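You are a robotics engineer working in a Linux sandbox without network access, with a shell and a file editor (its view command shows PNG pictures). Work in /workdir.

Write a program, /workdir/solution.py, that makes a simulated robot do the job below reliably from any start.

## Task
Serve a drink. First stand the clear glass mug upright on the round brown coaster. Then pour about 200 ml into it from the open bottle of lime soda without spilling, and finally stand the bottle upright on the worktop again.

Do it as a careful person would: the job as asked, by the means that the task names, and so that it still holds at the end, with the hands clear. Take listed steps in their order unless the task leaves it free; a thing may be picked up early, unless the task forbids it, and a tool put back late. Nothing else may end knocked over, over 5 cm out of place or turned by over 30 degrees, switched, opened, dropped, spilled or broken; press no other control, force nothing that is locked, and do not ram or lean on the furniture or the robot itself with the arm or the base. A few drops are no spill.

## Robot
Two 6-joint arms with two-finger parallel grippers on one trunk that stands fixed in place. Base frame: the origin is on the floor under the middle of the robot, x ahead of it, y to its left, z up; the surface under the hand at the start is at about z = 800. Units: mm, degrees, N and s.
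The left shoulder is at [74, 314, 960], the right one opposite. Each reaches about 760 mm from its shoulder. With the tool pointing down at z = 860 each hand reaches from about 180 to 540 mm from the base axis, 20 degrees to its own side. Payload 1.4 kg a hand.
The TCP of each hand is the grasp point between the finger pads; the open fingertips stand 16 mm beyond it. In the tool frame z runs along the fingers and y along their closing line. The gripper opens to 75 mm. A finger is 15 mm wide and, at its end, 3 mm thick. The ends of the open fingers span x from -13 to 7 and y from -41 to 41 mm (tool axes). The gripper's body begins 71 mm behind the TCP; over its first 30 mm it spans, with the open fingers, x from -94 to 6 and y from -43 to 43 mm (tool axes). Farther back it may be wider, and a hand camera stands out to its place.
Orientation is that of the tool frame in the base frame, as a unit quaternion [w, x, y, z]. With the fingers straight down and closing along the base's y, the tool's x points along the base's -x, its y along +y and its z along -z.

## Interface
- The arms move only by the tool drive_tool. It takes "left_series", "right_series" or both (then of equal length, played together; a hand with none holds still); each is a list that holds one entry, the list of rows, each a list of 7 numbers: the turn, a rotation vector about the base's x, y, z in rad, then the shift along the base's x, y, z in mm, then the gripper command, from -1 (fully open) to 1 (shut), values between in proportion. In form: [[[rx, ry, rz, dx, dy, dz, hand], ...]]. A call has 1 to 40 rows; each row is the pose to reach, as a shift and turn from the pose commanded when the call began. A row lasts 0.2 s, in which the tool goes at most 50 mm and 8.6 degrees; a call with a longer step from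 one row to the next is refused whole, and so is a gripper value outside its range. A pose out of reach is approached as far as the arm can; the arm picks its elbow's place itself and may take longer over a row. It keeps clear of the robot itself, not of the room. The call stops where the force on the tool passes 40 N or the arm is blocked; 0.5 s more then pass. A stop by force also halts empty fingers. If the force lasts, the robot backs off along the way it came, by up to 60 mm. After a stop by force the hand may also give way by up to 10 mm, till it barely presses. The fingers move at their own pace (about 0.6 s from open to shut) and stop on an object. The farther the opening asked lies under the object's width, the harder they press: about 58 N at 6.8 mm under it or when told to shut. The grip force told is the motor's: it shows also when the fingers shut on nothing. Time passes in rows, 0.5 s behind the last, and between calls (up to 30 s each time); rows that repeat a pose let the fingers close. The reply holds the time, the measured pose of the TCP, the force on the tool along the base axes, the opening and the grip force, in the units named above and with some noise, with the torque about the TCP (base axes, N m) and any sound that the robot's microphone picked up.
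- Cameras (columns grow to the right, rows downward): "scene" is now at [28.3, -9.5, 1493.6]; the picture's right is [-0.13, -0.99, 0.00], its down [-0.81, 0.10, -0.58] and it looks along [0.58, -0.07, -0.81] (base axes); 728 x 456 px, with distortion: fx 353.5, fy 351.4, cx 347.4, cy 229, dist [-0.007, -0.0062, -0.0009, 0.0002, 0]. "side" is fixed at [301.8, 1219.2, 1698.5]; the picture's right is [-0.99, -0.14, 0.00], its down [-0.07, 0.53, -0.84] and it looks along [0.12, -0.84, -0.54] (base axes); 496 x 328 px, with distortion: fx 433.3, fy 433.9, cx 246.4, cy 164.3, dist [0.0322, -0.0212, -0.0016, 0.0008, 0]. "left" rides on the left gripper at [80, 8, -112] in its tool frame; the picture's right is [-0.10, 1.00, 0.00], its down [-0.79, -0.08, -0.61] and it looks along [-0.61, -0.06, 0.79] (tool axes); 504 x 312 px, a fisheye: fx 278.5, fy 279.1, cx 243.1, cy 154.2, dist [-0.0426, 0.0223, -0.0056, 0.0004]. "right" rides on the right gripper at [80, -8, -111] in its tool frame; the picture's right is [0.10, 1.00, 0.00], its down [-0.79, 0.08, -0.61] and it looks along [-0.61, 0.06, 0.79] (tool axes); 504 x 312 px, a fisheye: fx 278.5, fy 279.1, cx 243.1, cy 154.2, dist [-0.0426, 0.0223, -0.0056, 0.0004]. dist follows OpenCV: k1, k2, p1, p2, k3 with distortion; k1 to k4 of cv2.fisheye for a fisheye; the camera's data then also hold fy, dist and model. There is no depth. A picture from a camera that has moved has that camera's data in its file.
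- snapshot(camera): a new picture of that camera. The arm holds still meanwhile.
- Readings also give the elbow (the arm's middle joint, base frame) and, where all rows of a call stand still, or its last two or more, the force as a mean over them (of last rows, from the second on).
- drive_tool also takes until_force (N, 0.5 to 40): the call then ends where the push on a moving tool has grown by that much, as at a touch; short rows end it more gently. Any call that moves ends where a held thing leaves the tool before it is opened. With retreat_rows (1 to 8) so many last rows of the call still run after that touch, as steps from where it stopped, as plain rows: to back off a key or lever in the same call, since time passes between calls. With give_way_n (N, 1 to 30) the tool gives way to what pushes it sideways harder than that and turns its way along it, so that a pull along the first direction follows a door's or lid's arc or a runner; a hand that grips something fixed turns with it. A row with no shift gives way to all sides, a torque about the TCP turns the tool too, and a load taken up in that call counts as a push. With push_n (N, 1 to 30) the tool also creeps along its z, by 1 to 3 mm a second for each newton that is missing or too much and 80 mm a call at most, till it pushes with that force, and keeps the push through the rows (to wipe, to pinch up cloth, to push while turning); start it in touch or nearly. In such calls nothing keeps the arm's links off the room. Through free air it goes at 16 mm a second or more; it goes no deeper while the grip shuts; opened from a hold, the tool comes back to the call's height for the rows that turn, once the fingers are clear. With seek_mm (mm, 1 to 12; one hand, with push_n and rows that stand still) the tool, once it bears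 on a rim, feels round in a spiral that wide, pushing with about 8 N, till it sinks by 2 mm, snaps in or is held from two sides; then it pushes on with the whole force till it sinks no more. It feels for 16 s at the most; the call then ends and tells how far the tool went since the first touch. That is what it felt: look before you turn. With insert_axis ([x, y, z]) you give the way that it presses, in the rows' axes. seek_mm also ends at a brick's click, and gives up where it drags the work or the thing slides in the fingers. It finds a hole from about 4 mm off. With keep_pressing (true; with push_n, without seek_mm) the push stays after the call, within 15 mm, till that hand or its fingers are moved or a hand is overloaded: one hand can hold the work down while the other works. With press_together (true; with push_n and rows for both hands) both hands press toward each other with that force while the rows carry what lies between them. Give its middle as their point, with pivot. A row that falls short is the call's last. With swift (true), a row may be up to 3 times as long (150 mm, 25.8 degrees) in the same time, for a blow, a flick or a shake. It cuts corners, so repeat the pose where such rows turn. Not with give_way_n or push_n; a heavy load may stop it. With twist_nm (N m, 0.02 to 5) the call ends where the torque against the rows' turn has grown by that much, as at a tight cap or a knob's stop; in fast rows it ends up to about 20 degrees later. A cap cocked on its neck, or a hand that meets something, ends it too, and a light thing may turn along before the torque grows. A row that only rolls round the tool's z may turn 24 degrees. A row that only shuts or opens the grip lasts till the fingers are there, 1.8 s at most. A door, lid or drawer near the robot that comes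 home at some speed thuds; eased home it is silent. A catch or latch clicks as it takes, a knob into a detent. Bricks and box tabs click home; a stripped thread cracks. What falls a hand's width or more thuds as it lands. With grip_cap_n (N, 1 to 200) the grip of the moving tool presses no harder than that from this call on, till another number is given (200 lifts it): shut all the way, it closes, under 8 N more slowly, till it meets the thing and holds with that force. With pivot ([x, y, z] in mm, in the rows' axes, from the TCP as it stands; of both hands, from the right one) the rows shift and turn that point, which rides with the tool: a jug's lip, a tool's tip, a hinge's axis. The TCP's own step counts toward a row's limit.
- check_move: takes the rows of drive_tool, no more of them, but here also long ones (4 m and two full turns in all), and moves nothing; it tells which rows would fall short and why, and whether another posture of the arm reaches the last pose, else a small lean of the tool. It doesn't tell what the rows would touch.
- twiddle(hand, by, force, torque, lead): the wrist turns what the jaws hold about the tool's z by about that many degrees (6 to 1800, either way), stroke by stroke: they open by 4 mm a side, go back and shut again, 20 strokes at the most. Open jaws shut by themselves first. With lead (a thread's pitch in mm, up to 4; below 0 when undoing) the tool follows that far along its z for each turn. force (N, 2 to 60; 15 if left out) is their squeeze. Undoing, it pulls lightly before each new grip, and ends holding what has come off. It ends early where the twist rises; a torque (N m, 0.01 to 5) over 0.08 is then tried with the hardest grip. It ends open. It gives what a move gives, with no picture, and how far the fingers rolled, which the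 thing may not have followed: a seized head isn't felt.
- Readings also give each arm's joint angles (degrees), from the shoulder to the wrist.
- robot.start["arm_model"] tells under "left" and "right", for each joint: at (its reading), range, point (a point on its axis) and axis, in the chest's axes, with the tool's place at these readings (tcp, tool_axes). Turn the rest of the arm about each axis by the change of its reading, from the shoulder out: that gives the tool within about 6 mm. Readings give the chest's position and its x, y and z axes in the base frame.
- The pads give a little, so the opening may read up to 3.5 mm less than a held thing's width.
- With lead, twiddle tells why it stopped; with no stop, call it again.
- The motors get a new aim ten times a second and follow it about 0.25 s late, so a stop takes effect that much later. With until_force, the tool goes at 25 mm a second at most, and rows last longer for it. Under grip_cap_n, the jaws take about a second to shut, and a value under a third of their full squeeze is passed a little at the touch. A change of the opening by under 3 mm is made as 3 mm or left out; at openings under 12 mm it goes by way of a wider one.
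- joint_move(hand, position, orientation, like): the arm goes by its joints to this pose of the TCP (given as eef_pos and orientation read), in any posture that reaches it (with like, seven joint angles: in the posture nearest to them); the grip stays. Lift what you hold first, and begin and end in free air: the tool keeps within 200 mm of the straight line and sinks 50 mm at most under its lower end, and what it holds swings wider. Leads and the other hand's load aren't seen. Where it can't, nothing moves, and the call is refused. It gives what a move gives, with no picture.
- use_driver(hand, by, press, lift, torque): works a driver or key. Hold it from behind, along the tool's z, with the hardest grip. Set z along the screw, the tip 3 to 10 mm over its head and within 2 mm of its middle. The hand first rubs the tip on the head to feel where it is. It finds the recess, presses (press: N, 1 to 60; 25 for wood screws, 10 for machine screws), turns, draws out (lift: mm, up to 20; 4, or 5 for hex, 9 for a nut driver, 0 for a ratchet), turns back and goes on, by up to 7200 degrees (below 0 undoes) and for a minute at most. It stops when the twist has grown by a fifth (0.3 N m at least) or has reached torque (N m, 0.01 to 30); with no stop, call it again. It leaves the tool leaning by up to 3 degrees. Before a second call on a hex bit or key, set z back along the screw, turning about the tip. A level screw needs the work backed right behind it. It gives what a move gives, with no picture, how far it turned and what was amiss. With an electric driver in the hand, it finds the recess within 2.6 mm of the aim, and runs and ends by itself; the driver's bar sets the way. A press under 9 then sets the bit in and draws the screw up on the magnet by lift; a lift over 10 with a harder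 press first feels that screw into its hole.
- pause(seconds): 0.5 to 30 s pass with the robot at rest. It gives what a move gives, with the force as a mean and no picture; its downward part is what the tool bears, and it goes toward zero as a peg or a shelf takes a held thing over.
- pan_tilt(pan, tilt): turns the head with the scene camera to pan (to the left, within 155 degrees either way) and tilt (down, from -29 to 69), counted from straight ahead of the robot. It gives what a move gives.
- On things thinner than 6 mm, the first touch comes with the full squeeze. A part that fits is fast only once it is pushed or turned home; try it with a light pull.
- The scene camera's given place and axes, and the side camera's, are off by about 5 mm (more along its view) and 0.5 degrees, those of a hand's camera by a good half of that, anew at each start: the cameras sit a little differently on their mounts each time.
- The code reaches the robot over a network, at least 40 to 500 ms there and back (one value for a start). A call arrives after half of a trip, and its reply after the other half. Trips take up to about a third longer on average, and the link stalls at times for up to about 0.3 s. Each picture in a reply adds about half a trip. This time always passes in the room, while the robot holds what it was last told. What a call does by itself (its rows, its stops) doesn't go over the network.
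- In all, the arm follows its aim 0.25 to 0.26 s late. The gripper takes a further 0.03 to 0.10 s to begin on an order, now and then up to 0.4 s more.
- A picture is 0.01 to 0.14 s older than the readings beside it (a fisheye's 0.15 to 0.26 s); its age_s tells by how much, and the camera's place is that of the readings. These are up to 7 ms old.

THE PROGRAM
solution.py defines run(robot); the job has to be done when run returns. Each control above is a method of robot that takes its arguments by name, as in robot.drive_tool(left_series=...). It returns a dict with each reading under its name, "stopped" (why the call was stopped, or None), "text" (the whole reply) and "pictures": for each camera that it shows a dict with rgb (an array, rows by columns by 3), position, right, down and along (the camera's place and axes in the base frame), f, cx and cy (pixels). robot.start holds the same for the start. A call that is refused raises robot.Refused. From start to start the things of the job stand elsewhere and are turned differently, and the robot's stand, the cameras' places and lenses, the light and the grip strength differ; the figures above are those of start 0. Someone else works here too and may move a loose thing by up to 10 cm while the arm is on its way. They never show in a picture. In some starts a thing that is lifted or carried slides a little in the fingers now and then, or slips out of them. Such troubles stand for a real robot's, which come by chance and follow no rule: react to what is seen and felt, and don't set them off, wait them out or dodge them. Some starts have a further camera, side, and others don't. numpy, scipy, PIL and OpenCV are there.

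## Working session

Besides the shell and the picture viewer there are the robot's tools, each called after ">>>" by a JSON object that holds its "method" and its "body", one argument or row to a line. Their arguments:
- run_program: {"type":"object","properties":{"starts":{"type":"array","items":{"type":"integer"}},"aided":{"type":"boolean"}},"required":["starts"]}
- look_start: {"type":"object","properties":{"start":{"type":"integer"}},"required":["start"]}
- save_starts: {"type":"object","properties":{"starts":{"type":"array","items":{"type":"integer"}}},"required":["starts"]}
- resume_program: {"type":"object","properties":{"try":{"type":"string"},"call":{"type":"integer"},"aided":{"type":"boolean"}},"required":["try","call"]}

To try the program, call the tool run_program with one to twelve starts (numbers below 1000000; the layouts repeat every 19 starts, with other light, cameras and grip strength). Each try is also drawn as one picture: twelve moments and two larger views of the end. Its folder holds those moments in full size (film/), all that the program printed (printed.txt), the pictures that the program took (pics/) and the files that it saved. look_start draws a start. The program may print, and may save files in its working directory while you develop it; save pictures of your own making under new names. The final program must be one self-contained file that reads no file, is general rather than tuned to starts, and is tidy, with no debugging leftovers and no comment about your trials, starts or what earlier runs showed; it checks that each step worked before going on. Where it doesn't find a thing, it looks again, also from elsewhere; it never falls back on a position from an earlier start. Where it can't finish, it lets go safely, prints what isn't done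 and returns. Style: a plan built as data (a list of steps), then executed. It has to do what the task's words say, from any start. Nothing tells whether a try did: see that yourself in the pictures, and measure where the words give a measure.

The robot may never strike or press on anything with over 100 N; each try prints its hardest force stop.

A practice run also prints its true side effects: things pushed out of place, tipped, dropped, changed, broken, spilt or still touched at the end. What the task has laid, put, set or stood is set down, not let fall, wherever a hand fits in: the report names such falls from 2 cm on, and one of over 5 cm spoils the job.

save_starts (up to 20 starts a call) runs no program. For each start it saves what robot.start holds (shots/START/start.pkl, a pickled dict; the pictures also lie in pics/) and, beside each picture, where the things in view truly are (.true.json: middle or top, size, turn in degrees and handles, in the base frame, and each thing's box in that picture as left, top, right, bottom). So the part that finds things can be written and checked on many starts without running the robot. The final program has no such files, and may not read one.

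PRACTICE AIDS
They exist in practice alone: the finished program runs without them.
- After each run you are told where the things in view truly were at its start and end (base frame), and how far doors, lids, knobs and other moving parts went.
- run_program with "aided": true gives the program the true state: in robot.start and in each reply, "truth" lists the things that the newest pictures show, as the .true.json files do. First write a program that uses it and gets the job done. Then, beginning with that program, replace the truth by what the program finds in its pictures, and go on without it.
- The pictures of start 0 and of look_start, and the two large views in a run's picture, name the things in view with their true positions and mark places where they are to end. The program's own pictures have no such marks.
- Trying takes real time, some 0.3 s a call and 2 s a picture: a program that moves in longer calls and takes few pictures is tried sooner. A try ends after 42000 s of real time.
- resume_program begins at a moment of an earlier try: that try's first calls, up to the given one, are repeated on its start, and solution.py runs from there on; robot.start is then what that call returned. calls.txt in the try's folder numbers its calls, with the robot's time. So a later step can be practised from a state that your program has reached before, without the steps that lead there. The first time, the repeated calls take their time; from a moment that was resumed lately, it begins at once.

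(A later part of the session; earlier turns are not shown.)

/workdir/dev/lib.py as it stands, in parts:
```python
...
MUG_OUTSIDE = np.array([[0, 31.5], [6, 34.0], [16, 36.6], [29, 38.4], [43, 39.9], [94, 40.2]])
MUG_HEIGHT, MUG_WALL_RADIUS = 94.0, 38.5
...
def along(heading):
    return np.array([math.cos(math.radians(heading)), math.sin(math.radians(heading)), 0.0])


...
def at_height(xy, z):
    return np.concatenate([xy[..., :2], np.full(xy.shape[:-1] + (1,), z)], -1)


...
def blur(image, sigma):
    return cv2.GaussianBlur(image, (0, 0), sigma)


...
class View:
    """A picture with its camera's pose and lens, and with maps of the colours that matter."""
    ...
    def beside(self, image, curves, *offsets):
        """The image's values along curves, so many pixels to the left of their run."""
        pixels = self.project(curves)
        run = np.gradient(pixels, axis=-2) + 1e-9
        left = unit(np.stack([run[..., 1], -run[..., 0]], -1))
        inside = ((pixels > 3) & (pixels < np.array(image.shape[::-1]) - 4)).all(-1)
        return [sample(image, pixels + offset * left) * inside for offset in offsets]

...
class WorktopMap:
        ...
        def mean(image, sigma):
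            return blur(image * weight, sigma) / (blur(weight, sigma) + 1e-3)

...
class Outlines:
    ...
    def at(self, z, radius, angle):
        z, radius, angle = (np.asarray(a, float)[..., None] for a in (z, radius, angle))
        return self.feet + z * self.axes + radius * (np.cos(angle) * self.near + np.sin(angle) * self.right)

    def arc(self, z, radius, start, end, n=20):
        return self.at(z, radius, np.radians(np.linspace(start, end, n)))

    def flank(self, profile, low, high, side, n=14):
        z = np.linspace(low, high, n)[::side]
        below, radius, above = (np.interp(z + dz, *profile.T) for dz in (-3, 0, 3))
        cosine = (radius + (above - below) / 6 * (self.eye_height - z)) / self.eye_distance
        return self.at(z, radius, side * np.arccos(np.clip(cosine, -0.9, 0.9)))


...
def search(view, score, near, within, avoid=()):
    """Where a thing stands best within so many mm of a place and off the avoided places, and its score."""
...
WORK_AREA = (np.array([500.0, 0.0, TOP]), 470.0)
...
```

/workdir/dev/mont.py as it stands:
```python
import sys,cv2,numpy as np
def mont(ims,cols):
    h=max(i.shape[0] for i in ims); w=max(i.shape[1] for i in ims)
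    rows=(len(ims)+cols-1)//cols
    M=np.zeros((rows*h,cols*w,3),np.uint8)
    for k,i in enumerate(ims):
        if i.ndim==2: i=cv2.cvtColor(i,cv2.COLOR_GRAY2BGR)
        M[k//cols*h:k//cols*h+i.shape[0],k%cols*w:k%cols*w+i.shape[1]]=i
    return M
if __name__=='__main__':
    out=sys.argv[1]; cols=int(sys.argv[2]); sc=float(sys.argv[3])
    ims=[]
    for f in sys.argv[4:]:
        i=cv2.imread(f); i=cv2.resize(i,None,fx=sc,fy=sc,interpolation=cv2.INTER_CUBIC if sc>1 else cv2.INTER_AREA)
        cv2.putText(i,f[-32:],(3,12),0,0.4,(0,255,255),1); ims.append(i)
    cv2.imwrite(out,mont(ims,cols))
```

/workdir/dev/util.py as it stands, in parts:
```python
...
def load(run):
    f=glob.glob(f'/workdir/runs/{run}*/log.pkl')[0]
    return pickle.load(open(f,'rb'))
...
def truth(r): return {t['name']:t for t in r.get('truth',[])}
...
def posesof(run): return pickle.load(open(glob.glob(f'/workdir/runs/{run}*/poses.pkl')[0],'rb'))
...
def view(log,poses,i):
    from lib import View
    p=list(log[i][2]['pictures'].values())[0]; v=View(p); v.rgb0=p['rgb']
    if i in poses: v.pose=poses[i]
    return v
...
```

```bash
cd /workdir/dev; cat p/e_clear.py p/f_job.py
```

```text
# ---------------------------------------------------------------- clearance

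# Obstacles as stacks of cylinders (bottom, top, radius); the mug's handle may point anywhere.
MUG_BULK = ((0, MUG_HEIGHT, 40), (28, 78, 79), (28, 84, 70))
BOTTLE_BULK = ((0, 160, 32), (160, 185, 27), (185, BOTTLE_HEIGHT, 17))


def hand_balls(opening):
    """The hand, its wrist and its camera as balls (x, y, z, radius) in the tool's frame."""
    balls = [(x, y, -82, 27) for x in (-14, -44, -74) for y in (-20, 20)]
    balls += [(-44, 0, -125, 34), (-44, 0, -166, 45), (20, 0, -98, 20), (55, 0, -108, 20), (89, 0, -119, 19)]
    for side in (-1, 1):
        balls += [(x, side * (opening / 2 + y), z, r)
                  for x, y, z, r in ((0, 2, 10, 8), (-8, 5, -6, 14), (-6, 10, -26, 16), (-34, 10, -26, 16))]
        balls += [(x, side * (opening / 2 + 15), -51, 21) for x in (-8, -43, -78)]
    return np.array(balls, float)


def ring_balls(profile, held):
    """Points round a held thing with this profile, as balls in the tool's frame."""
    points = [r * along(angle) + z * UP for z, r in profile for angle in range(0, 360, 20)]
    return at_radius(apply(held, points), 0.0)


def at_radius(points, radius):
    return np.column_stack([points, np.full(len(points), radius)])


def clearance(path, balls, obstacles, floor=TOP):
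    """The least distance of the balls, carried along a path, from the worktop and from (foot, bulk) obstacles."""
    points = np.array([apply(T, balls[:, :3]) for T in path])
    distances = [points[..., 2] - floor]
    for foot, bulk in obstacles:
        out, up = apart(points, foot), points[..., 2] - foot[2]
        for bottom, top, radius in bulk:
            distances.append(np.hypot(np.maximum(out - radius, 0), np.maximum(np.maximum(bottom - up, up - top), 0)))
    return float((np.min(distances, 0) - balls[:, 3]).min())


def best_of(options, room, enough, complaint):
    """The first option that leaves enough room, or else the roomiest."""
    tried = []
    for option in options:
        tried.append((room(option), option))
        if tried[-1][0] >= enough:
            break
    most, option = max(tried, key=lambda t: t[0])
    note("room", round(most), "option", len(tried), level=2)  #dev
    require(most > 3, complaint)
    return option


def travel(arm, goal, obstacles, carried=None, speed=30):
    """Moves to a goal round the obstacles; what is carried (as balls) stays low."""
    balls = hand_balls(arm.gap) if carried is None else np.vstack([hand_balls(arm.gap), carried])
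    way = goal[:3, 3] - arm.pose[:3, 3]
    aside = along(bearing(way) + 90)
    bows = [np.zeros(3)] + [size * direction for size in (40, 80, 120, 170)
                            for direction in ((UP, aside, -aside) if carried is None else (aside, -aside))]

    def room(bow):
        path = arm.line_to(goal, 20, bow)
        return clearance(path, balls, obstacles) if not bow.any() or arm.reaches(*path[::3]) else 0

    at_ends = clearance([arm.pose, goal], balls, obstacles)
    bow = best_of(bows, room, min(25, at_ends - 3), "there is no free way") if at_ends > 6 else bows[0]
    if carried is None:
        arm.trim = np.zeros(6)
    arm.follow(arm.line_to(goal, speed, bow))


# ---------------------------------------------------------------- the job

MUG_WEIGHT, BOTTLE_WEIGHT = 3.0, 4.7  # N
PINCH_HEIGHT = 83.0  # on the mug's wall
CLASP_HEIGHT, CLASP_PITCH, CLASP_FORCE = 98.0, 74.0, 22.0  # on the thin plastic bottle
CARRY_HEIGHT = 28.0
HEAD = (3.0, 52.0)  # pan and tilt
PARKED = {"left": pose(aim(30, 20), [300, 440, 1070]), "right": pose(aim(-10, 15), [340, -350, 1070])}
WORK_AREA = (np.array([500.0, 0.0, TOP]), 470.0)
SHOVE = 130.0  # how far round its last place a thing is looked for

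# For each tilt of the bottle: how far its lip is short of the mug's middle, and the room kept from the mug.
TILTS, LIP_SHORT, LIP_ROOM = np.array(
    [[0, 130, 25], [15, 85, 25], [30, 48, 22], [40, 32, 20], [50, 22, 16], [60, 17, 11], [65, 16, 9], [70, 16, 9],
     [75, 16, 9], [80, 16, 9], [85, 16, 9], [90, 16, 9], [98, 16, 9]], float).T
DRY_TILT, LAST_TILT = 50.0, 98.0


class Job:
    """The robot, and what is known of the things. A thing's place is the middle of its foot."""

    def __init__(self, robot):
        self.robot = robot
        self.left, self.right = Arm(robot, "left"), Arm(robot, "right")
        self.worktop = self.head_pose = None
        self.mug = self.coaster = self.bottle = None
        self.held = None  # the pose of the thing in a hand, in the tool's frame
        self.held_gap = None
        self.direction = None  # in which the bottle is tipped
        self.tilt = 0.0
        self.served = 0.0

    def head_view(self):
        return View(self.robot.snapshot(camera="scene")["pictures"]["scene"])

    def mug_obstacle(self):
        return [(self.mug, MUG_BULK)]

    def bottle_obstacle(self):
        return [(self.bottle, BOTTLE_BULK)]

    def obstacles(self):
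        return self.mug_obstacle() + self.bottle_obstacle()

    def mug_on_coaster(self):
        return self.mug is not None and apart(self.mug, self.coaster) < 15

    def holds(self, arm):
        return arm.load is not NO_LOAD and abs(arm.gap - self.held_gap) < 3.5


def tool_before(foot, heading, pitch, back, height, aside=0.0):
    return pose(aim(heading, pitch), foot - back * along(heading) + aside * along(heading + 90) + height * UP)


def rise(arm):
    """Straight up above everything, the fingers swinging outward where the reach asks for it."""
    start, path = arm.pose, []
    outward = along(arm.heading_to(start[:3, 3]) - 90)
    for z in np.arange(start[2, 3] + 15, PARKED[arm.side][2, 3] + 15, 25):
        options = [pose(turn(outward, swing) @ start[:3, :3], at_height(start[:3, 3], z)) for swing in range(0, 50, 3)]
        path.append(next((T for T in options if arm.reaches(T)), options[0]))
    if path:
        arm.follow(path)


def park(job):
    for arm in (job.left, job.right):
        if steps_between(arm.pose, PARKED[arm.side], 40, 10) > 1:
            rise(arm)
            arm.move(PARKED[arm.side], 40)


def far_views(job):
    """The worktop from the head, then from the hands, then with the head turned to either side."""
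    for pan in (0, 25, -25):
        job.robot.pan_tilt(pan=HEAD[0] + pan, tilt=HEAD[1])
        view = job.head_view()
        if job.worktop is None:
            job.worktop = WorktopMap(view)
        elif pan:
            job.worktop.align(view, within=1.5)
        keep(view)  #dev
        yield view
        if not pan:
            yield job.right.look(job.worktop)
            yield job.left.look(job.worktop)


def find_mug(job, view, near, within):
    """The mug on the worktop or on the coaster, where its foot shows less clearly."""
    foot, score = search(view, mug_score, at_height(near, TOP), within, [(job.bottle, 68), (job.coaster, 45)])
    if apart(near, job.coaster) < within + 45:
        on_coaster, other = search(view, mug_score, job.coaster + COASTER_HEIGHT * UP, 45)
        if other + 0.12 > score:
            foot, score = on_coaster, other + 0.12
    note("mug", foot, score)  #dev
    return foot, score


def survey(job):
    job.coaster = job.bottle = job.mug = None
    for view in far_views(job):
        if job.coaster is None:
            foot, score = search(view, coaster_score, *WORK_AREA)
            note("coaster", foot, score)  #dev
            job.coaster = foot if score > 0.45 else None
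        if job.bottle is None:
            foot, score = search(view, label_score, *WORK_AREA)
            note("bottle", foot, score)  #dev
            job.bottle = foot if score > 0.18 else None
        if job.coaster is not None and job.bottle is not None:
            foot, score = find_mug(job, view, *WORK_AREA)
            if score > 0.68:
                job.mug = foot
                break
    job.robot.pan_tilt(pan=HEAD[0], tilt=HEAD[1])


def all_found(job):
    return all(foot is not None for foot in (job.coaster, job.bottle, job.mug))


def pinch_pose(foot, heading, pitch, side, above=0.0):
    return tool_before(foot, heading, pitch, 0, PINCH_HEIGHT + above, side * MUG_WALL_RADIUS)


def pinch_heading(job, foot, pitch, sides):
    """A heading from which the left hand gets at the mug's wall here, and the room that it leaves."""
    def room(heading):
        poses = [pinch_pose(foot, heading, pitch, side, above) for side in sides for above in (0, 60)]
        poses.append(tool_before(foot, heading, pitch, 85, 125))
        return clearance(poses, hand_balls(Arm.OPEN), job.bottle_obstacle()) if job.left.reaches(*poses) else 0

    headings = job.left.heading_to(foot) + np.array([0, -15, 15, -30, 30, -45, 45])
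    return best_of(headings, room, 25, "the mug cannot be reached")


def pinch_pitch(job):
    """The steepest pitch at which the left hand reaches both the mug and the coaster."""
    for pitch in (40, 46, 52):
        if job.left.reaches(*[pinch_pose(foot, job.left.heading_to(foot), pitch, side, 70)
                              for foot in (job.mug, job.coaster) for side in (-1, 1)]):
            return pitch
    return 58


def look_at_mug(job, goal, within):
    """Looks from a pose and updates the mug's place; gives the view and whether the mug had stayed."""
    travel(job.left, goal, job.obstacles())
    view, before = job.left.look(job.worktop), job.mug
    foot, score = find_mug(job, view, before, within)
    require(score > 0.5, "the mug is not where it was")
    job.mug = foot
    return view, apart(foot, before) < 20


def reach_for_mug(job):
    """Brings the open left hand over the mug's wall, on the side away from the handle."""
    arm = job.left
    arm.fingers(Arm.OPEN)
    for _ in range(4):
        pitch = pinch_pitch(job)
        heading = pinch_heading(job, job.mug, pitch, (-1, 1))
        overlook = next((T for T in (tool_before(job.mug, heading, 25, back, 175) for back in range(90, 250, 20))
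                         if arm.reaches(T)), PARKED["left"])
        high, stayed = look_at_mug(job, overlook, SHOVE)
        if not stayed:
            continue
        low, stayed = look_at_mug(job, tool_before(job.mug, heading, pitch, 85, 125), SHOVE)
        if not stayed:
            continue
        handle = max(handle_bearing(high, job.mug), handle_bearing(low, job.mug), key=lambda found: found[1])[0]
        note("handle", handle, handle_bearing(high, job.mug), handle_bearing(low, job.mug))  #dev
        side = -1 if along(handle) @ along(heading + 90) > 0 else 1
        job.goal = pinch_pose(job.mug, heading, pitch, side)
        arm.opening = 48
        arm.move(shifted(job.goal, 40 * UP), 20)
        arm.settle(shifted(job.goal, 40 * UP), 4)
        seen, score = fit([(arm.look(), mug_score)], standing(job.mug), (3, 3, 1))
        note("last look", seen[:3, 3] - job.mug, score)  #dev
        if score > 0.2 and apart(seen[:3, 3], job.mug) < 12:
            return
        arm.opening = Arm.OPEN
    raise Trouble("the mug does not stay in its place")


def pick_up_mug(job):
    arm = job.left
    arm.move(job.goal, 10)
    arm.settle(job.goal, 3)
    arm.fingers(0, grip_cap_n=45)
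    arm.fingers(0)
    note("gap", arm.gap)  #dev
    require(2 < arm.gap < 12, "the fingers missed the mug's wall")
    closing = arm.pose[:3, 1]
    across = closing @ (job.mug - arm.pose[:3, 3])
    foot = at_height(job.mug + (math.copysign(MUG_WALL_RADIUS, across) - across) * closing, job.mug[2])
    job.held, job.held_gap = np.linalg.inv(arm.pose) @ pose(turn(UP, bearing(arm.pose[:3, 2])), foot), arm.gap
    arm.lift(Load(MUG_WEIGHT, apply(job.held, 42 * UP)), CARRY_HEIGHT)


def holding(job, foot, heading):
    """The tool's pose when the held thing stands here and the fingers point along the heading."""
    return pose(turn(UP, heading), foot) @ np.linalg.inv(job.held)


def place_mug(job):
    arm = job.left
    pitch = math.degrees(math.acos(-arm.pose[2, 2]))
    side = -np.sign(job.held[1, 3])
    carried = ring_balls([(0, 31), (30, 79), (80, 79), (MUG_HEIGHT, 40)], job.held)
    for _ in range(3):
        heading = pinch_heading(job, job.coaster, pitch, [side])
        hover = holding(job, job.coaster + CARRY_HEIGHT * UP, heading)
        travel(arm, hover, job.bottle_obstacle(), carried, 18)
        require(job.holds(arm), "the mug slipped out")
        arm.look(job.worktop)
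        view = job.head_view()
        keep(view)  #dev
        foot, score = search(view, coaster_score, job.coaster, SHOVE)
        note("coaster", foot, score)  #dev
        if score < 0.45 or apart(foot, job.coaster) < 12:
            break
        job.coaster = foot
    job.mug = job.coaster + COASTER_HEIGHT * UP
    arm.settle(hover, 2.5)
    require(job.holds(arm), "the mug slipped out")
    arm.set_down(holding(job, job.mug, heading))
    release_mug(job)


def release_mug(job):
    job.left.fingers(48)
    job.left.move(shifted(job.left.pose, 55 * UP), 15)
    job.left.opening = Arm.OPEN


def watch_mug(job):
    """Puts the left camera where it sees the level, with the bottle's place clear of the mug's background."""
    arm = job.left
    job.direction = job.right.heading_to(job.mug) + 75
    goal = tool_before(job.mug, job.direction - 155, 36, 112, 115)
    for _ in range(3):
        travel(arm, goal, job.obstacles())
        view = arm.look(job.worktop)
        if steps_between(arm.pose, goal, 12, 4) < 1:
            break
    foot, score = search(view, coaster_score, job.coaster, SHOVE)
    note("coaster", foot, score)  #dev
    require(score > 0.35, "the coaster is not where it was")
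    job.coaster = foot
    job.mug, score = find_mug(job, view, job.mug, SHOVE)
    require(score > 0.4, "the mug is not where it was")


def clasp_pose(foot, heading, back=-2.0, above=0.0):
    return tool_before(foot, heading, CLASP_PITCH, back, CLASP_HEIGHT + above)


def clasp_heading(job, foot):
    def room(heading):
        poses = [clasp_pose(foot, heading, back, above) for back, above in ((85, 25), (45, 0), (0, 0), (0, 50))]
        poses.append(tool_before(foot, heading, 50, 120, 200))
        return clearance(poses, hand_balls(Arm.OPEN), job.mug_obstacle()) if job.right.reaches(*poses) else 0

    headings = job.right.heading_to(foot) + np.array([0, 12, -12, 24, -24, 36, -36, 48, -48, 60])
    return best_of(headings, room, 25, "the bottle cannot be reached")


def reach_for_bottle(job):
    """Brings the open right hand in line with the bottle, just short of it."""
    arm = job.right
    arm.fingers(Arm.OPEN)
    for _ in range(4):
        heading = clasp_heading(job, job.bottle)
        travel(arm, tool_before(job.bottle, heading, 50, 120, 200), job.obstacles())
        view, before = arm.look(job.worktop), job.bottle
        job.bottle, score = search(view, bottle_score, before, SHOVE)
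        note("bottle", job.bottle, score)  #dev
        require(score > 0.45, "the bottle is not where it was")
        if apart(job.bottle, before) > 25:
            continue
        for back, above, within in ((85, 25, 10), (45, 0, 4), (40, 0, 2)):
            goal = clasp_pose(job.bottle, heading, back, above)
            arm.move(goal, 18)
            arm.settle(goal, within)
            seen, score = fit([(arm.look(), bottle_score)], standing(job.bottle), 5, 1.5, 110, soft=4)
            error = apply(seen, 110 * UP) - job.bottle - 110 * UP
            note("bottle seen off", error, np.degrees(seen[:2, 2]), score)  #dev
            if score < 0.55 or length(error) > 25:
                break
            arm.shift -= error
        else:
            job.heading = heading
            return
    raise Trouble("the bottle does not stay in its place")


def pick_up_bottle(job):
    arm, goal = job.right, clasp_pose(job.bottle, job.heading)
    arm.settle(clasp_pose(job.bottle, job.heading, 38), 2)
    arm.move(goal, 10)
    arm.settle(goal, 3)
    arm.look()  #dev
    arm.fingers(0, grip_cap_n=CLASP_FORCE)
    arm.fingers(0)
    note("gap", arm.gap)  #dev
    require(52 < arm.gap < 68, "the fingers missed the bottle")
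    closing = arm.pose[:3, 1]
    job.bottle = at_height(job.bottle - (closing @ (job.bottle + CLASP_HEIGHT * UP - arm.pose[:3, 3])) * closing, TOP)
    job.held, job.held_gap = np.linalg.inv(arm.pose) @ pose(turn(UP, job.heading), job.bottle), arm.gap
    job.correction = arm.twist, arm.shift.copy()
    arm.look()  #dev
    arm.lift(Load(BOTTLE_WEIGHT - job.served / 102, apply(job.held, 80 * UP)), CARRY_HEIGHT)
    arm.look()  #dev


def tipped_bottle(job, tilt, above, spin):
    """The tool's pose with the bottle's lip so far above the mug's rim. As the bottle tips, the hand goes
    round toward its upper side by up to spin degrees, which keeps the lower finger off the mug."""
    tipped = turn(UP, job.direction) @ turn([0, 1, 0], tilt)
    lip = job.mug - np.interp(tilt, TILTS, LIP_SHORT) * along(job.direction) + (MUG_HEIGHT + above) * UP
    spun = tipped @ turn(UP, np.interp(tilt, [0, 60], [15, spin]) - 90)
    return pose(spun, lip - tipped @ [MOUTH_RADIUS, 0, BOTTLE_HEIGHT]) @ np.linalg.inv(job.held)


def plan_pour(job):
    """Finds the lowest way for the lip that clears the mug and the worktop and is within reach."""
    balls = np.vstack([hand_balls(job.held_gap), bottle_balls(job)])

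    def lowest(tilt, room, spin):
        above = 16.0
        for _ in range(8):
            lacking = room - clearance([tipped_bottle(job, tilt, above, spin)], balls, job.mug_obstacle(),
                                       floor=TOP + CARRY_HEIGHT - room)
            above += max(lacking, 0)
        return above

    for job.spin in (55, 50, 45, 40, 35, 30, 20):
        job.lip_heights = [lowest(tilt, room, job.spin) for tilt, room in zip(TILTS, LIP_ROOM)]
        if job.right.reaches(*[pouring(job, tilt) for tilt in TILTS]):
            note("pour plan", job.spin, np.array(job.lip_heights))  #dev
            return
    raise Trouble("the mug is out of the right hand's reach")


def pouring(job, tilt):
    return tipped_bottle(job, tilt, np.interp(tilt, TILTS, job.lip_heights), job.spin)


def tip_to(job, tilt, degrees_a_row):
    n = int(1.5 * abs(tilt - job.tilt) / degrees_a_row) + 1
    tilts, job.tilt = job.tilt + (tilt - job.tilt) * eased(n), tilt
    job.right.follow([pouring(job, t) for t in tilts])


def bottle_balls(job):
    heights = np.r_[0:140:20, 140:BOTTLE_HEIGHT + 1:6]
    return ring_balls([*zip(heights, np.interp(heights, *BOTTLE_OUTSIDE.T)), NECK_RING], job.held)


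def bring_bottle(job):
    arm = job.right
    plan_pour(job)
    travel(arm, pouring(job, 0), job.mug_obstacle(), bottle_balls(job), 15)
    require(job.holds(arm), "the bottle slipped out")
    arm.settle(pouring(job, 0), 5)
    arm.look()  #dev
    tip_to(job, DRY_TILT, 3)
    arm.settle(pouring(job, DRY_TILT), 3)


def pour(job):
    raise Trouble("not written")


def stand_bottle(job):
    arm = job.right
    tip_to(job, 0, 4)
    arm.twist, arm.shift = job.correction
    hover = holding(job, job.bottle + CARRY_HEIGHT * UP, job.heading)
    travel(arm, hover, job.mug_obstacle(), bottle_balls(job), 15)
    require(job.holds(arm), "the bottle slipped out")
    arm.settle(hover, 3)
    arm.look()  #dev
    arm.set_down(holding(job, job.bottle, job.heading))
    release_bottle(job)


def release_bottle(job):
    arm = job.right
    arm.fingers(Arm.OPEN)
    arm.move(shifted(arm.pose, -75 * along(bearing(arm.pose[:3, 2])) + 20 * UP), 15)


def let_go(job):
    """Stands what a hand holds where it is and draws that hand back."""
    for arm, release in ((job.left, release_mug), (job.right, release_bottle)):
        if job.holds(arm):
            if job.tilt:
                tip_to(job, 0, 4)
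            foot = (arm.pose @ job.held)[:3, 3]
            arm.set_down(holding(job, at_height(foot, TOP), bearing(arm.pose[:3, 2])))
        if arm.opening < Arm.OPEN:
            arm.load, arm.trim = NO_LOAD, np.zeros(6)
            release(job)
    job.tilt = 0.0


Step = namedtuple("Step", "name needed act worked")


def always(job):
    return True


def mug_misplaced(job):
    return not job.mug_on_coaster()


def unserved(job):
    return job.served < 0.92 * SERVING


PLAN = [
    Step("clear the view", always, park, always),
    Step("find the mug, the coaster and the bottle", always, survey, all_found),
    Step("reach for the mug", mug_misplaced, reach_for_mug, always),
    Step("pick up the mug", mug_misplaced, pick_up_mug, lambda job: job.holds(job.left)),
    Step("stand the mug on the coaster", lambda job: job.holds(job.left), place_mug, always),
    Step("look at the mug on the coaster", always, watch_mug, Job.mug_on_coaster),
    Step("reach for the bottle", unserved, reach_for_bottle, always),
    Step("pick up the bottle", unserved, pick_up_bottle, lambda job: job.holds(job.right)),
    Step("bring the bottle to the mug", unserved, bring_bottle, lambda job: job.holds(job.right)),
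    Step("pour", unserved, lambda job: pour(job), lambda job: not unserved(job)),
    Step("stand the bottle on the worktop", lambda job: job.holds(job.right), stand_bottle, always),
    Step("draw the hands clear", always, park, always),
]


def run(robot):
    job = Job(robot)
    for _ in range(6):
        try:
            for step in PLAN:
                if step.needed(job):
                    robot.tag = step.name; note("==", step.name)  #dev
                    step.act(job)
                    require(step.worked(job), "it did not work")
            return
        except (Trouble, robot.Refused) as trouble:
            print(f"Trouble in the step '{step.name}': {trouble}")
            note("TROUBLE", step.name, trouble)  #dev
            let_go(job)
    print("Not done:", step.name)
```

```bash
cd /workdir/dev; cat devhead.py devtail.py x1.py util.py t_scene.py a5.py a3.py; ls /workdir/runs /workdir/shots
```

```text
VERBOSE = 2
def _fmt(a):
    if isinstance(a, np.ndarray): return "[" + " ".join("%.1f" % x for x in a.ravel()) + "]"
    if isinstance(a, (float, np.floating)): return "%.2f" % a
    return str(a)
def note(*args, level=1):
    REC.notes.append((len(REC.log), level, " ".join(_fmt(a) for a in args)))
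    if not hasattr(REC, "start"): print(*map(_fmt, args))
def keep(view, **more):
    REC.poses[len(REC.log) - 1] = view
class REC: notes = []; log = []; poses = {}
import pickle, traceback
class Rec:
    def __init__(self, robot):
        self._r = robot; self.start = robot.start; self.Refused = robot.Refused; self.log = [("start", {}, robot.start, "")]; self.tag = ""
        self.notes = []; self.poses = {}
    def __getattr__(self, name):
        f = getattr(self._r, name)
        def call(**kw):
            r = f(**kw); self.log.append((name, kw, r, self.tag)); return r
        return call
_run = run
def run(robot):
    global REC
    REC = Rec(robot)
    try: _run(REC)
    except Exception: traceback.print_exc(); note("CRASH", traceback.format_exc())
    finally:
        pickle.dump(REC.log, open("log.pkl", "wb"))
        pickle.dump({i: v.pose for i, v in REC.poses.items()}, open("poses.pkl", "wb"))
        t = 0; clock = []
        for e in REC.log: t = e[2].get("clock", t); clock.append(t)
        open("notes.txt", "w").write("".join(f"{i:3d} {clock[i-1]:5.0f} L{l} {s}\n" for i, l, s in REC.notes))
def pour(job):
    arm = job.right
    def all3():
        arm.look(job.worktop); v = job.head_view(); keep(v); job.left.look()
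    all3(); arm.settle(pouring(job, DRY_TILT), 2); all3()
    for t in (58, 64, 68, 71):
        tip_to(job, t, 2); arm.settle(pouring(job, t), 3); job.left.look()
    all3()
    for t in np.arange(72, 87.1, 1.0):
        arm.load = Load(BOTTLE_WEIGHT - max(0, t - 78) * 0.2, arm.load.centre)
        tip_to(job, t, 1); arm.settle(pouring(job, t), 3); job.left.look()
    for k in range(4): job.robot.pause(seconds=1.5); job.left.look()
    all3()
    tip_to(job, 65, 5); job.robot.pause(seconds=1.5); job.left.look()
    job.served = 200
import sys,pickle,json,glob; sys.path.insert(0,'/workdir/dev')
import numpy as np, cv2
from mont import mont
np.set_printoptions(suppress=True,precision=2,linewidth=170)
def load(run):
    f=glob.glob(f'/workdir/runs/{run}*/log.pkl')[0]
    return pickle.load(open(f,'rb'))
def shots(log,cam=None):
    out=[]
    for i,(n,kw,r,tag) in enumerate(log):
        for c,p in (r.get('pictures') or {}).items():
            if cam in (None,c): out.append((i,c,p,r,tag))
    return out
def truth(r): return {t['name']:t for t in r.get('truth',[])}
def save(name,ims,cols): cv2.imwrite(f'/workdir/dev/{name}.png',cv2.cvtColor(mont(ims,cols),cv2.COLOR_RGB2BGR))
def gam(im,g=0.55,k=1.0): return (np.clip(k*im/255.,0,1)**g*255).astype(np.uint8)
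def big(im,s): return cv2.resize(im,None,fx=s,fy=s,interpolation=cv2.INTER_CUBIC)
def facing(cam,foot,half=90,lo=-30,hi=130,s=4):
    """picture resampled on the vertical plane through foot that faces the camera"""
    v=foot-cam.pose[:3,3]; v[2]=0; v/=np.linalg.norm(v); r=np.array([v[1],-v[0],0])
    a,h=np.meshgrid(np.arange(-half,half,1/s),np.arange(hi,lo,-1/s))
    uv=cam.project(foot+a[...,None]*r+h[...,None]*np.array([0,0,1.])).astype(np.float32)
    im=cv2.remap(cam.rgb,uv[...,0],uv[...,1],cv2.INTER_CUBIC)
    def to(P):
        d=P-cam.pose[:3,3]; t=((foot-cam.pose[:3,3])@v)/(d@v); Q=cam.pose[:3,3]+d*t[...,None]-foot
        return np.stack([(Q@r+half)*s,(hi-Q[...,2])*s],-1)
    return im,to
def ticks(im,half,lo,hi,s):
    for h in range(lo//10*10+10,hi,10):
        y=int((hi-h)*s); cv2.line(im,(0,y),(8,y),(255,255,0)); cv2.putText(im,str(h),(9,y+4),0,0.35,(255,255,0))
    for a in range(-half//10*10+10,half,10):
        x=int((a+half)*s); cv2.line(im,(x,0),(x,8),(255,255,0)); cv2.putText(im,str(a),(x-8,20),0,0.3,(255,255,0))
    return im
def overlay(cam,curves,box=None,s=4,g=0.7,k=1.0,margin=15,col=(255,0,0),flip=None):
    uv=[cam.project(c).reshape(-1,2) for c in curves]; A=np.vstack(uv)
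    H,W=cam.rgb.shape[:2]
    x0,y0,x1,y1=box or (int(max(0,A[:,0].min()-margin)),int(max(0,A[:,1].min()-margin)),int(min(W,A[:,0].max()+margin)),int(min(H,A[:,1].max()+margin)))
    im=big(gam(cam.rgb[y0:y1,x0:x1],g,k),s).copy()
    for p in A: cv2.circle(im,(int(round((p[0]-x0+.5)*s-.5)),int(round((p[1]-y0+.5)*s-.5))),1,col,-1)
    return im[::-1,::-1].copy() if (cam.fisheye if flip is None else flip) else im
def posesof(run): return pickle.load(open(glob.glob(f'/workdir/runs/{run}*/poses.pkl')[0],'rb'))
def lastreading(log,i):
    return next(log[k][2] for k in range(i,-1,-1) if 'right_finger_gap' in log[k][2])
def toolpose(r,side):
    from scipy.spatial.transform import Rotation
    w,x,y,z=r[side+'_orientation']; T=np.eye(4); T[:3,:3]=Rotation.from_quat([x,y,z,w]).as_matrix(); T[:3,3]=r[side+'_eef_pos']; return T
def draw(v,curves,box=None,s=3,g=0.6,cols=((255,0,0),(0,255,0),(0,200,255))):
    H,W=v.grey.shape; x0,y0,x1,y1=box or (0,0,W,H)
    im=big(gam(v.rgb0[y0:y1,x0:x1],g),s).copy()
    for k,c in enumerate(curves):
        for p in v.project(np.vstack([a.reshape(-1,3) for a in c])): cv2.circle(im,(int(round((p[0]-x0+.5)*s-.5)),int(round((p[1]-y0+.5)*s-.5))),1,cols[k%3],-1)
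    return im[::-1,::-1].copy() if v.fisheye else im
def view(log,poses,i):
    from lib import View
    p=list(log[i][2]['pictures'].values())[0]; v=View(p); v.rgb0=p['rgb']
    if i in poses: v.pose=poses[i]
    return v
def sub(f,a,b):
    s=open(f).read(); assert s.count(a)==1,(f,a,s.count(a)); open(f,'w').write(s.replace(a,b))
def between(f,a,b,new):
    s=open(f).read(); i=s.index(a); k=s.index(b,i) if b else len(s); open(f,'w').write(s[:i]+new+s[k:])
import sys,time; sys.path.insert(0,'/workdir/dev')
from util import *; from lib import *
for s in map(int,sys.argv[1:]):
    d=pickle.load(open(f'/workdir/shots/{s}/start.pkl','rb'))
    T={}
    for f in glob.glob(f'/workdir/shots/{s}/pics/*.true.json'):
        for t in json.load(open(f))['things']: T[t['name']]=t
    v=View(d['pictures']['scene']); t0=time.time()
    m=T['glass mug']; out=f'{s:3d}'; avoid=[]
    for nm,sc,tr in(('co',coaster_score,T['coaster']['centre'][:2]),('bo',label_score,T['bottle of lime soda']['centre'][:2]),('mug',mug_score,(np.array(m['centre'])-19.5*along(m['yaw']))[:2])):
        f,val=search(v,sc,np.array([500,0,800.]),500,avoid); e=f[:2]-tr
        f2,val2=search(v,sc,np.array([500,0,800.]),500,avoid+[(f,50)])
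        if nm=='co': e0=e
        else: e=e-e0
        if nm=='bo': avoid=[(f,70)]
        out+=f' | {nm} {e[0]:6.1f} {e[1]:6.1f} s {val:.2f} 2nd {val2:.2f}'
    hb=handle_bearing(v,f)
    print(out,f2[:2].round(),'handle %4.0f %.2f true %4.0f'%((hb[0]+180)%360-180,hb[1],m['yaw']),'%.1fs'%(time.time()-t0))
from util import *; from lib import *
data=[]
for s in range(19):
    if s in(5,10): continue
    d=pickle.load(open(f'/workdir/shots/{s}/start.pkl','rb')); T={}
    for f in glob.glob(f'/workdir/shots/{s}/pics/*.true.json'):
        for t in json.load(open(f))['things']: T[t['name']]=t
    v=View(d['pictures']['scene']); c=np.array(T['coaster']['centre']); f,val=search(v,coaster_score,at_height(c,800),30); m=T['glass mug']
    data.append((v,at_height(np.array(m['centre'])-19.5*along(m['yaw'])+f-c,800)))
ds=np.arange(-5,6.1,1)
def prof(fn): 
    return np.mean([[fn(v,Outlines(v,f[None],UP),d,blur(v.light,0.58)).mean() for d in ds] for v,f in data],0).round(2)
E_=lambda v,l,c: np.tanh(v.edge(l,c,1.3)/0.1)
print(ds)
for lo,hi in ((5,20),(20,45),(45,88)):
  for k in (1,-1): print('flank',lo,k,prof(lambda v,s,d,l:E_(v,l,s.flank(MUG_OUTSIDE+[0,d],lo,hi,k))))
print('base',prof(lambda v,s,d,l:E_(v,l,s.arc(2,32.2+d,-75,75))))
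print('far',prof(lambda v,s,d,l:E_(v,l,s.arc(93,40+d,95,265))))
for a in (-90,90):
  print('rim',a,prof(lambda v,s,d,l:np.tanh(np.abs(v.ridge(l,s.arc(92.5,38.5+d,a,a+180),1.7))/0.05)))
  print('  signed',prof(lambda v,s,d,l:np.tanh(v.ridge(l,s.arc(92.5,38.5+d,a,a+180),1.7)/0.05)))
print('inside',[round(float(np.median(v.beside(v.light,Outlines(v,f[None],UP).at(np.linspace(50, 85, 12), 25, np.tile([-1.5, 3.1, 1.5], 4)), 0)[0])),2) for v,f in data])
from util import *; from lib import *
log=load('006'); P=posesof('006'); off=np.array([-9,-1,0.])
for i in (6,10,16,18,20,38,60,61,66,67,78,79,124,125):
    v=view(log,P,i); t=truth(log[i][2])['glass mug']
    foot=np.array([*t['centre'][:2],t['foot_top_z'][0]])-19.5*along(t['yaw'])+off
    B,sc=fit([(v,mug_score)],standing(foot),(3,3,0)); f2,s2=search(v,mug_score,foot+[9,-7,0],45)
    line=f"{i} {'L' if v.fisheye else 'S'} {(B[:3,3]-foot).round(1)} {sc:.2f} search {(f2-foot).round(1)} {s2:.2f}"
    if v.fisheye and i>60: line+=' joint '+str((fit([(v,mug_score),(pv,mug_score)],standing(foot),(3,3,2))[0][:3,3]-foot).round(1))
    pv=v; print(line)
/workdir/runs:
002_start0
003_start0
004_start1
005_start0
006_start1

/workdir/shots:
0
1
10
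11
12
13
14
15
16
17
18
2
3
4
5
6
7
8
9
```

```bash
cd /workdir/dev; cat > a6.py <<'EOF'
from util import *; from lib import *
import lib
data=[]
for s in range(19):
    d=pickle.load(open(f'/workdir/shots/{s}/start.pkl','rb')); T={}
    for f in glob.glob(f'/workdir/shots/{s}/pics/*.true.json'):
        for t in json.load(open(f))['things']: T[t['name']]=t
    if s in (5,10): continue
    v=View(d['pictures']['scene']); c=np.array(T['coaster']['centre']); f,val=search(v,coaster_score,at_height(c,800),30); m=T['glass mug']
    data.append((v,at_height(np.array(m['centre'])-19.5*along(m['yaw'])+f-c,800),[(at_height(np.array(T['bottle of lime soda']['centre'])+f-c,800),68),(f,45)]))
log=load('006'); P=posesof('006'); off=np.array([-9,-1,0.]); data2=[]
for i in (6,10,16,18,20,38,60,61,66,67,78,79,124,125):
    v=view(log,P,i); t=truth(log[i][2])['glass mug']
    data2.append((i,v,np.array([*t['centre'][:2],t['foot_top_z'][0]])-19.5*along(t['yaw'])+off))
def evaluate(sc):
    E=[];S=[];F=[]
    for v,f,av in data:
        g,s=search(v,sc,*WORK_AREA,av); E.append((g-f)[:2]); S.append(s); F.append(search(v,sc,*WORK_AREA,av+[(f,45)])[1])
    E=np.array(E); print(' scene err mean',E.mean(0),'sd',E.std(0),'score',np.sort(S)[[0,1,2,8,-1]],'false',np.sort(F)[[8,-3,-2,-1]],'margin',np.sort(np.array(S)-F)[:3])
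    out=''
    for i,v,f in data2:
        g,s=search(v,sc,f+[9,-7,0],45); out+=f" {i}{'L' if v.fisheye else 'S'}({g[0]-f[0]:.0f},{g[1]-f[1]:.0f}){s:.2f}"
    print(out)
def make(far,ridge,inside_lim=0.8):
    def mug_score(view, shape, soft):
        width = max(1.3, 1.6 * shape.scale) + soft
        light, tan = blur(view.light, 0.45 * width), blur(view.tan, 0.45 * width)
        parts = []
        for curve,(a,b) in ((shape.flank(MUG_OUTSIDE, 8, 88, 1),(1,-1)), (shape.flank(MUG_OUTSIDE, 8, 88, -1),(1,-1)),
                      (shape.arc(2, 32.2, -75, 75, 14),(1,-1)), (shape.arc(MUG_HEIGHT - 1, far[0], 95, 265),far[1:])):
            within, without = view.beside(tan, curve, a*width, b*width)
            li,lo=view.beside(light, curve, a*width, b*width)
            on_coaster = np.clip(np.maximum(within, without) / 0.04 - 0.5, 0, 1)
            parts.append((on_coaster * np.tanh((without - within) / 0.03) + (1 - on_coaster) * np.tanh((li-lo) / 0.1)).mean(1))
        for start,mode in zip((-90, 90),ridge):
            rim = shape.arc(MUG_HEIGHT - 1.5, MUG_WALL_RADIUS, start, start + 180)
            r=view.ridge(light, rim, 1.3 * width)
            if mode=='a': parts.append(np.tanh(np.abs(r) / 0.05).mean(1))
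            if mode=='s': parts.append(np.tanh(r / 0.05).mean(1))
        inside = view.beside(light, shape.at(np.linspace(50, 85, 12), 25, np.tile([-1.5, 3.1, 1.5], 4)), 0)[0]
        return np.mean(parts, 0) - np.clip(np.median(inside, 1) - inside_lim, 0, 1)
    return mug_score
if __name__=='__main__':
  for far,ridge in (((40,1,-1),'aa'),((39,0,-2),'aa'),((39,0,-2),'as'),((39,0,-2),'ss'),((39,0,-2),'-s'),((39,0.3,-1.7),'as')):
    print(far,ridge); evaluate(make(far,ridge))
EOF
time python a6.py
```

```text
(40, 1, -1) aa
 scene err mean [2.   3.43] sd [3.45 4.42] score [0.67 0.67 0.69 0.76 0.89] false [0.57 0.65 0.67 0.71] margin [0.05 0.06 0.11]
 6S(2,9)0.77 10L(1,0)0.75 16L(-0,1)0.75 18L(-3,2)0.73 20L(-4,-1)0.58 38L(3,3)0.70 60S(2,1)0.70 61L(3,1)0.74 66S(1,1)0.66 67L(3,1)0.70 78S(4,1)0.72 79L(2,1)0.72 124S(4,4)0.68 125L(2,-3)0.78
(39, 0, -2) aa
 scene err mean [-0.54  1.68] sd [2.9 4.1] score [0.66 0.67 0.68 0.76 0.9 ] false [0.56 0.62 0.63 0.66] margin [0.05 0.13 0.13]
 6S(2,9)0.74 10L(1,1)0.72 16L(-1,1)0.74 18L(-3,2)0.70 20L(-6,-4)0.58 38L(2,3)0.71 60S(5,2)0.70 61L(3,2)0.73 66S(1,2)0.66 67L(3,1)0.70 78S(5,2)0.74 79L(1,1)0.71 124S(4,4)0.70 125L(2,-2)0.78
(39, 0, -2) as
 scene err mean [-0.39  0.99] sd [2.94 4.  ] score [0.59 0.62 0.68 0.75 0.9 ] false [0.5  0.54 0.54 0.55] margin [0.07 0.14 0.15]
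 6S(-1,7)0.65 10L(-0,0)0.67 16L(-2,1)0.71 18L(-4,1)0.54 20L(-7,-4)0.48 38L(-1,5)0.66 60S(5,2)0.68 61L(2,2)0.64 66S(1,2)0.60 67L(0,-0)0.60 78S(5,2)0.72 79L(-1,3)0.65 124S(4,4)0.68 125L(-2,0)0.67
(39, 0, -2) ss
 scene err mean [-0.95  0.93] sd [2.66 4.23] score [0.52 0.54 0.6  0.67 0.88] false [0.46 0.5  0.53 0.53] margin [0.06 0.07 0.07]
 6S(-3,5)0.56 10L(2,1)0.56 16L(-0,1)0.63 18L(-7,-0)0.41 20L(-8,-3)0.39 38L(3,4)0.55 60S(5,1)0.64 61L(3,2)0.56 66S(5,2)0.52 67L(3,2)0.52 78S(5,1)0.67 79L(2,2)0.53 124S(2,4)0.63 125L(-2,2)0.62
(39, 0, -2) -s
 scene err mean [0.   1.46] sd [2.87 3.86] score [0.58 0.62 0.66 0.75 0.92] false [0.5  0.55 0.58 0.58] margin [0.08 0.12 0.17]
 6S(-1,7)0.64 10L(0,1)0.64 16L(-1,1)0.68 18L(-6,-0)0.49 20L(-7,-4)0.42 38L(-1,4)0.65 60S(4,1)0.66 61L(-1,1)0.63 66S(1,2)0.56 67L(-1,1)0.60 78S(4,1)0.71 79L(-1,3)0.64 124S(4,4)0.65 125L(-2,2)0.65
(39, 0.3, -1.7) as
 scene err mean [0.08 1.24] sd [2.96 4.13] score [0.61 0.61 0.67 0.74 0.9 ] false [0.51 0.55 0.56 0.57] margin [0.08 0.11 0.15]
 6S(-1,7)0.65 10L(-1,0)0.69 16L(-2,1)0.70 18L(-5,2)0.55 20L(-4,-1)0.48 38L(-1,5)0.65 60S(5,2)0.68 61L(2,2)0.65 66S(1,2)0.60 67L(0,-0)0.59 78S(5,1)0.72 79L(-1,3)0.65 124S(4,4)0.67 125L(-2,0)0.66
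real	1m47.343s
user	1m40.718s
sys	0m9.242s
```

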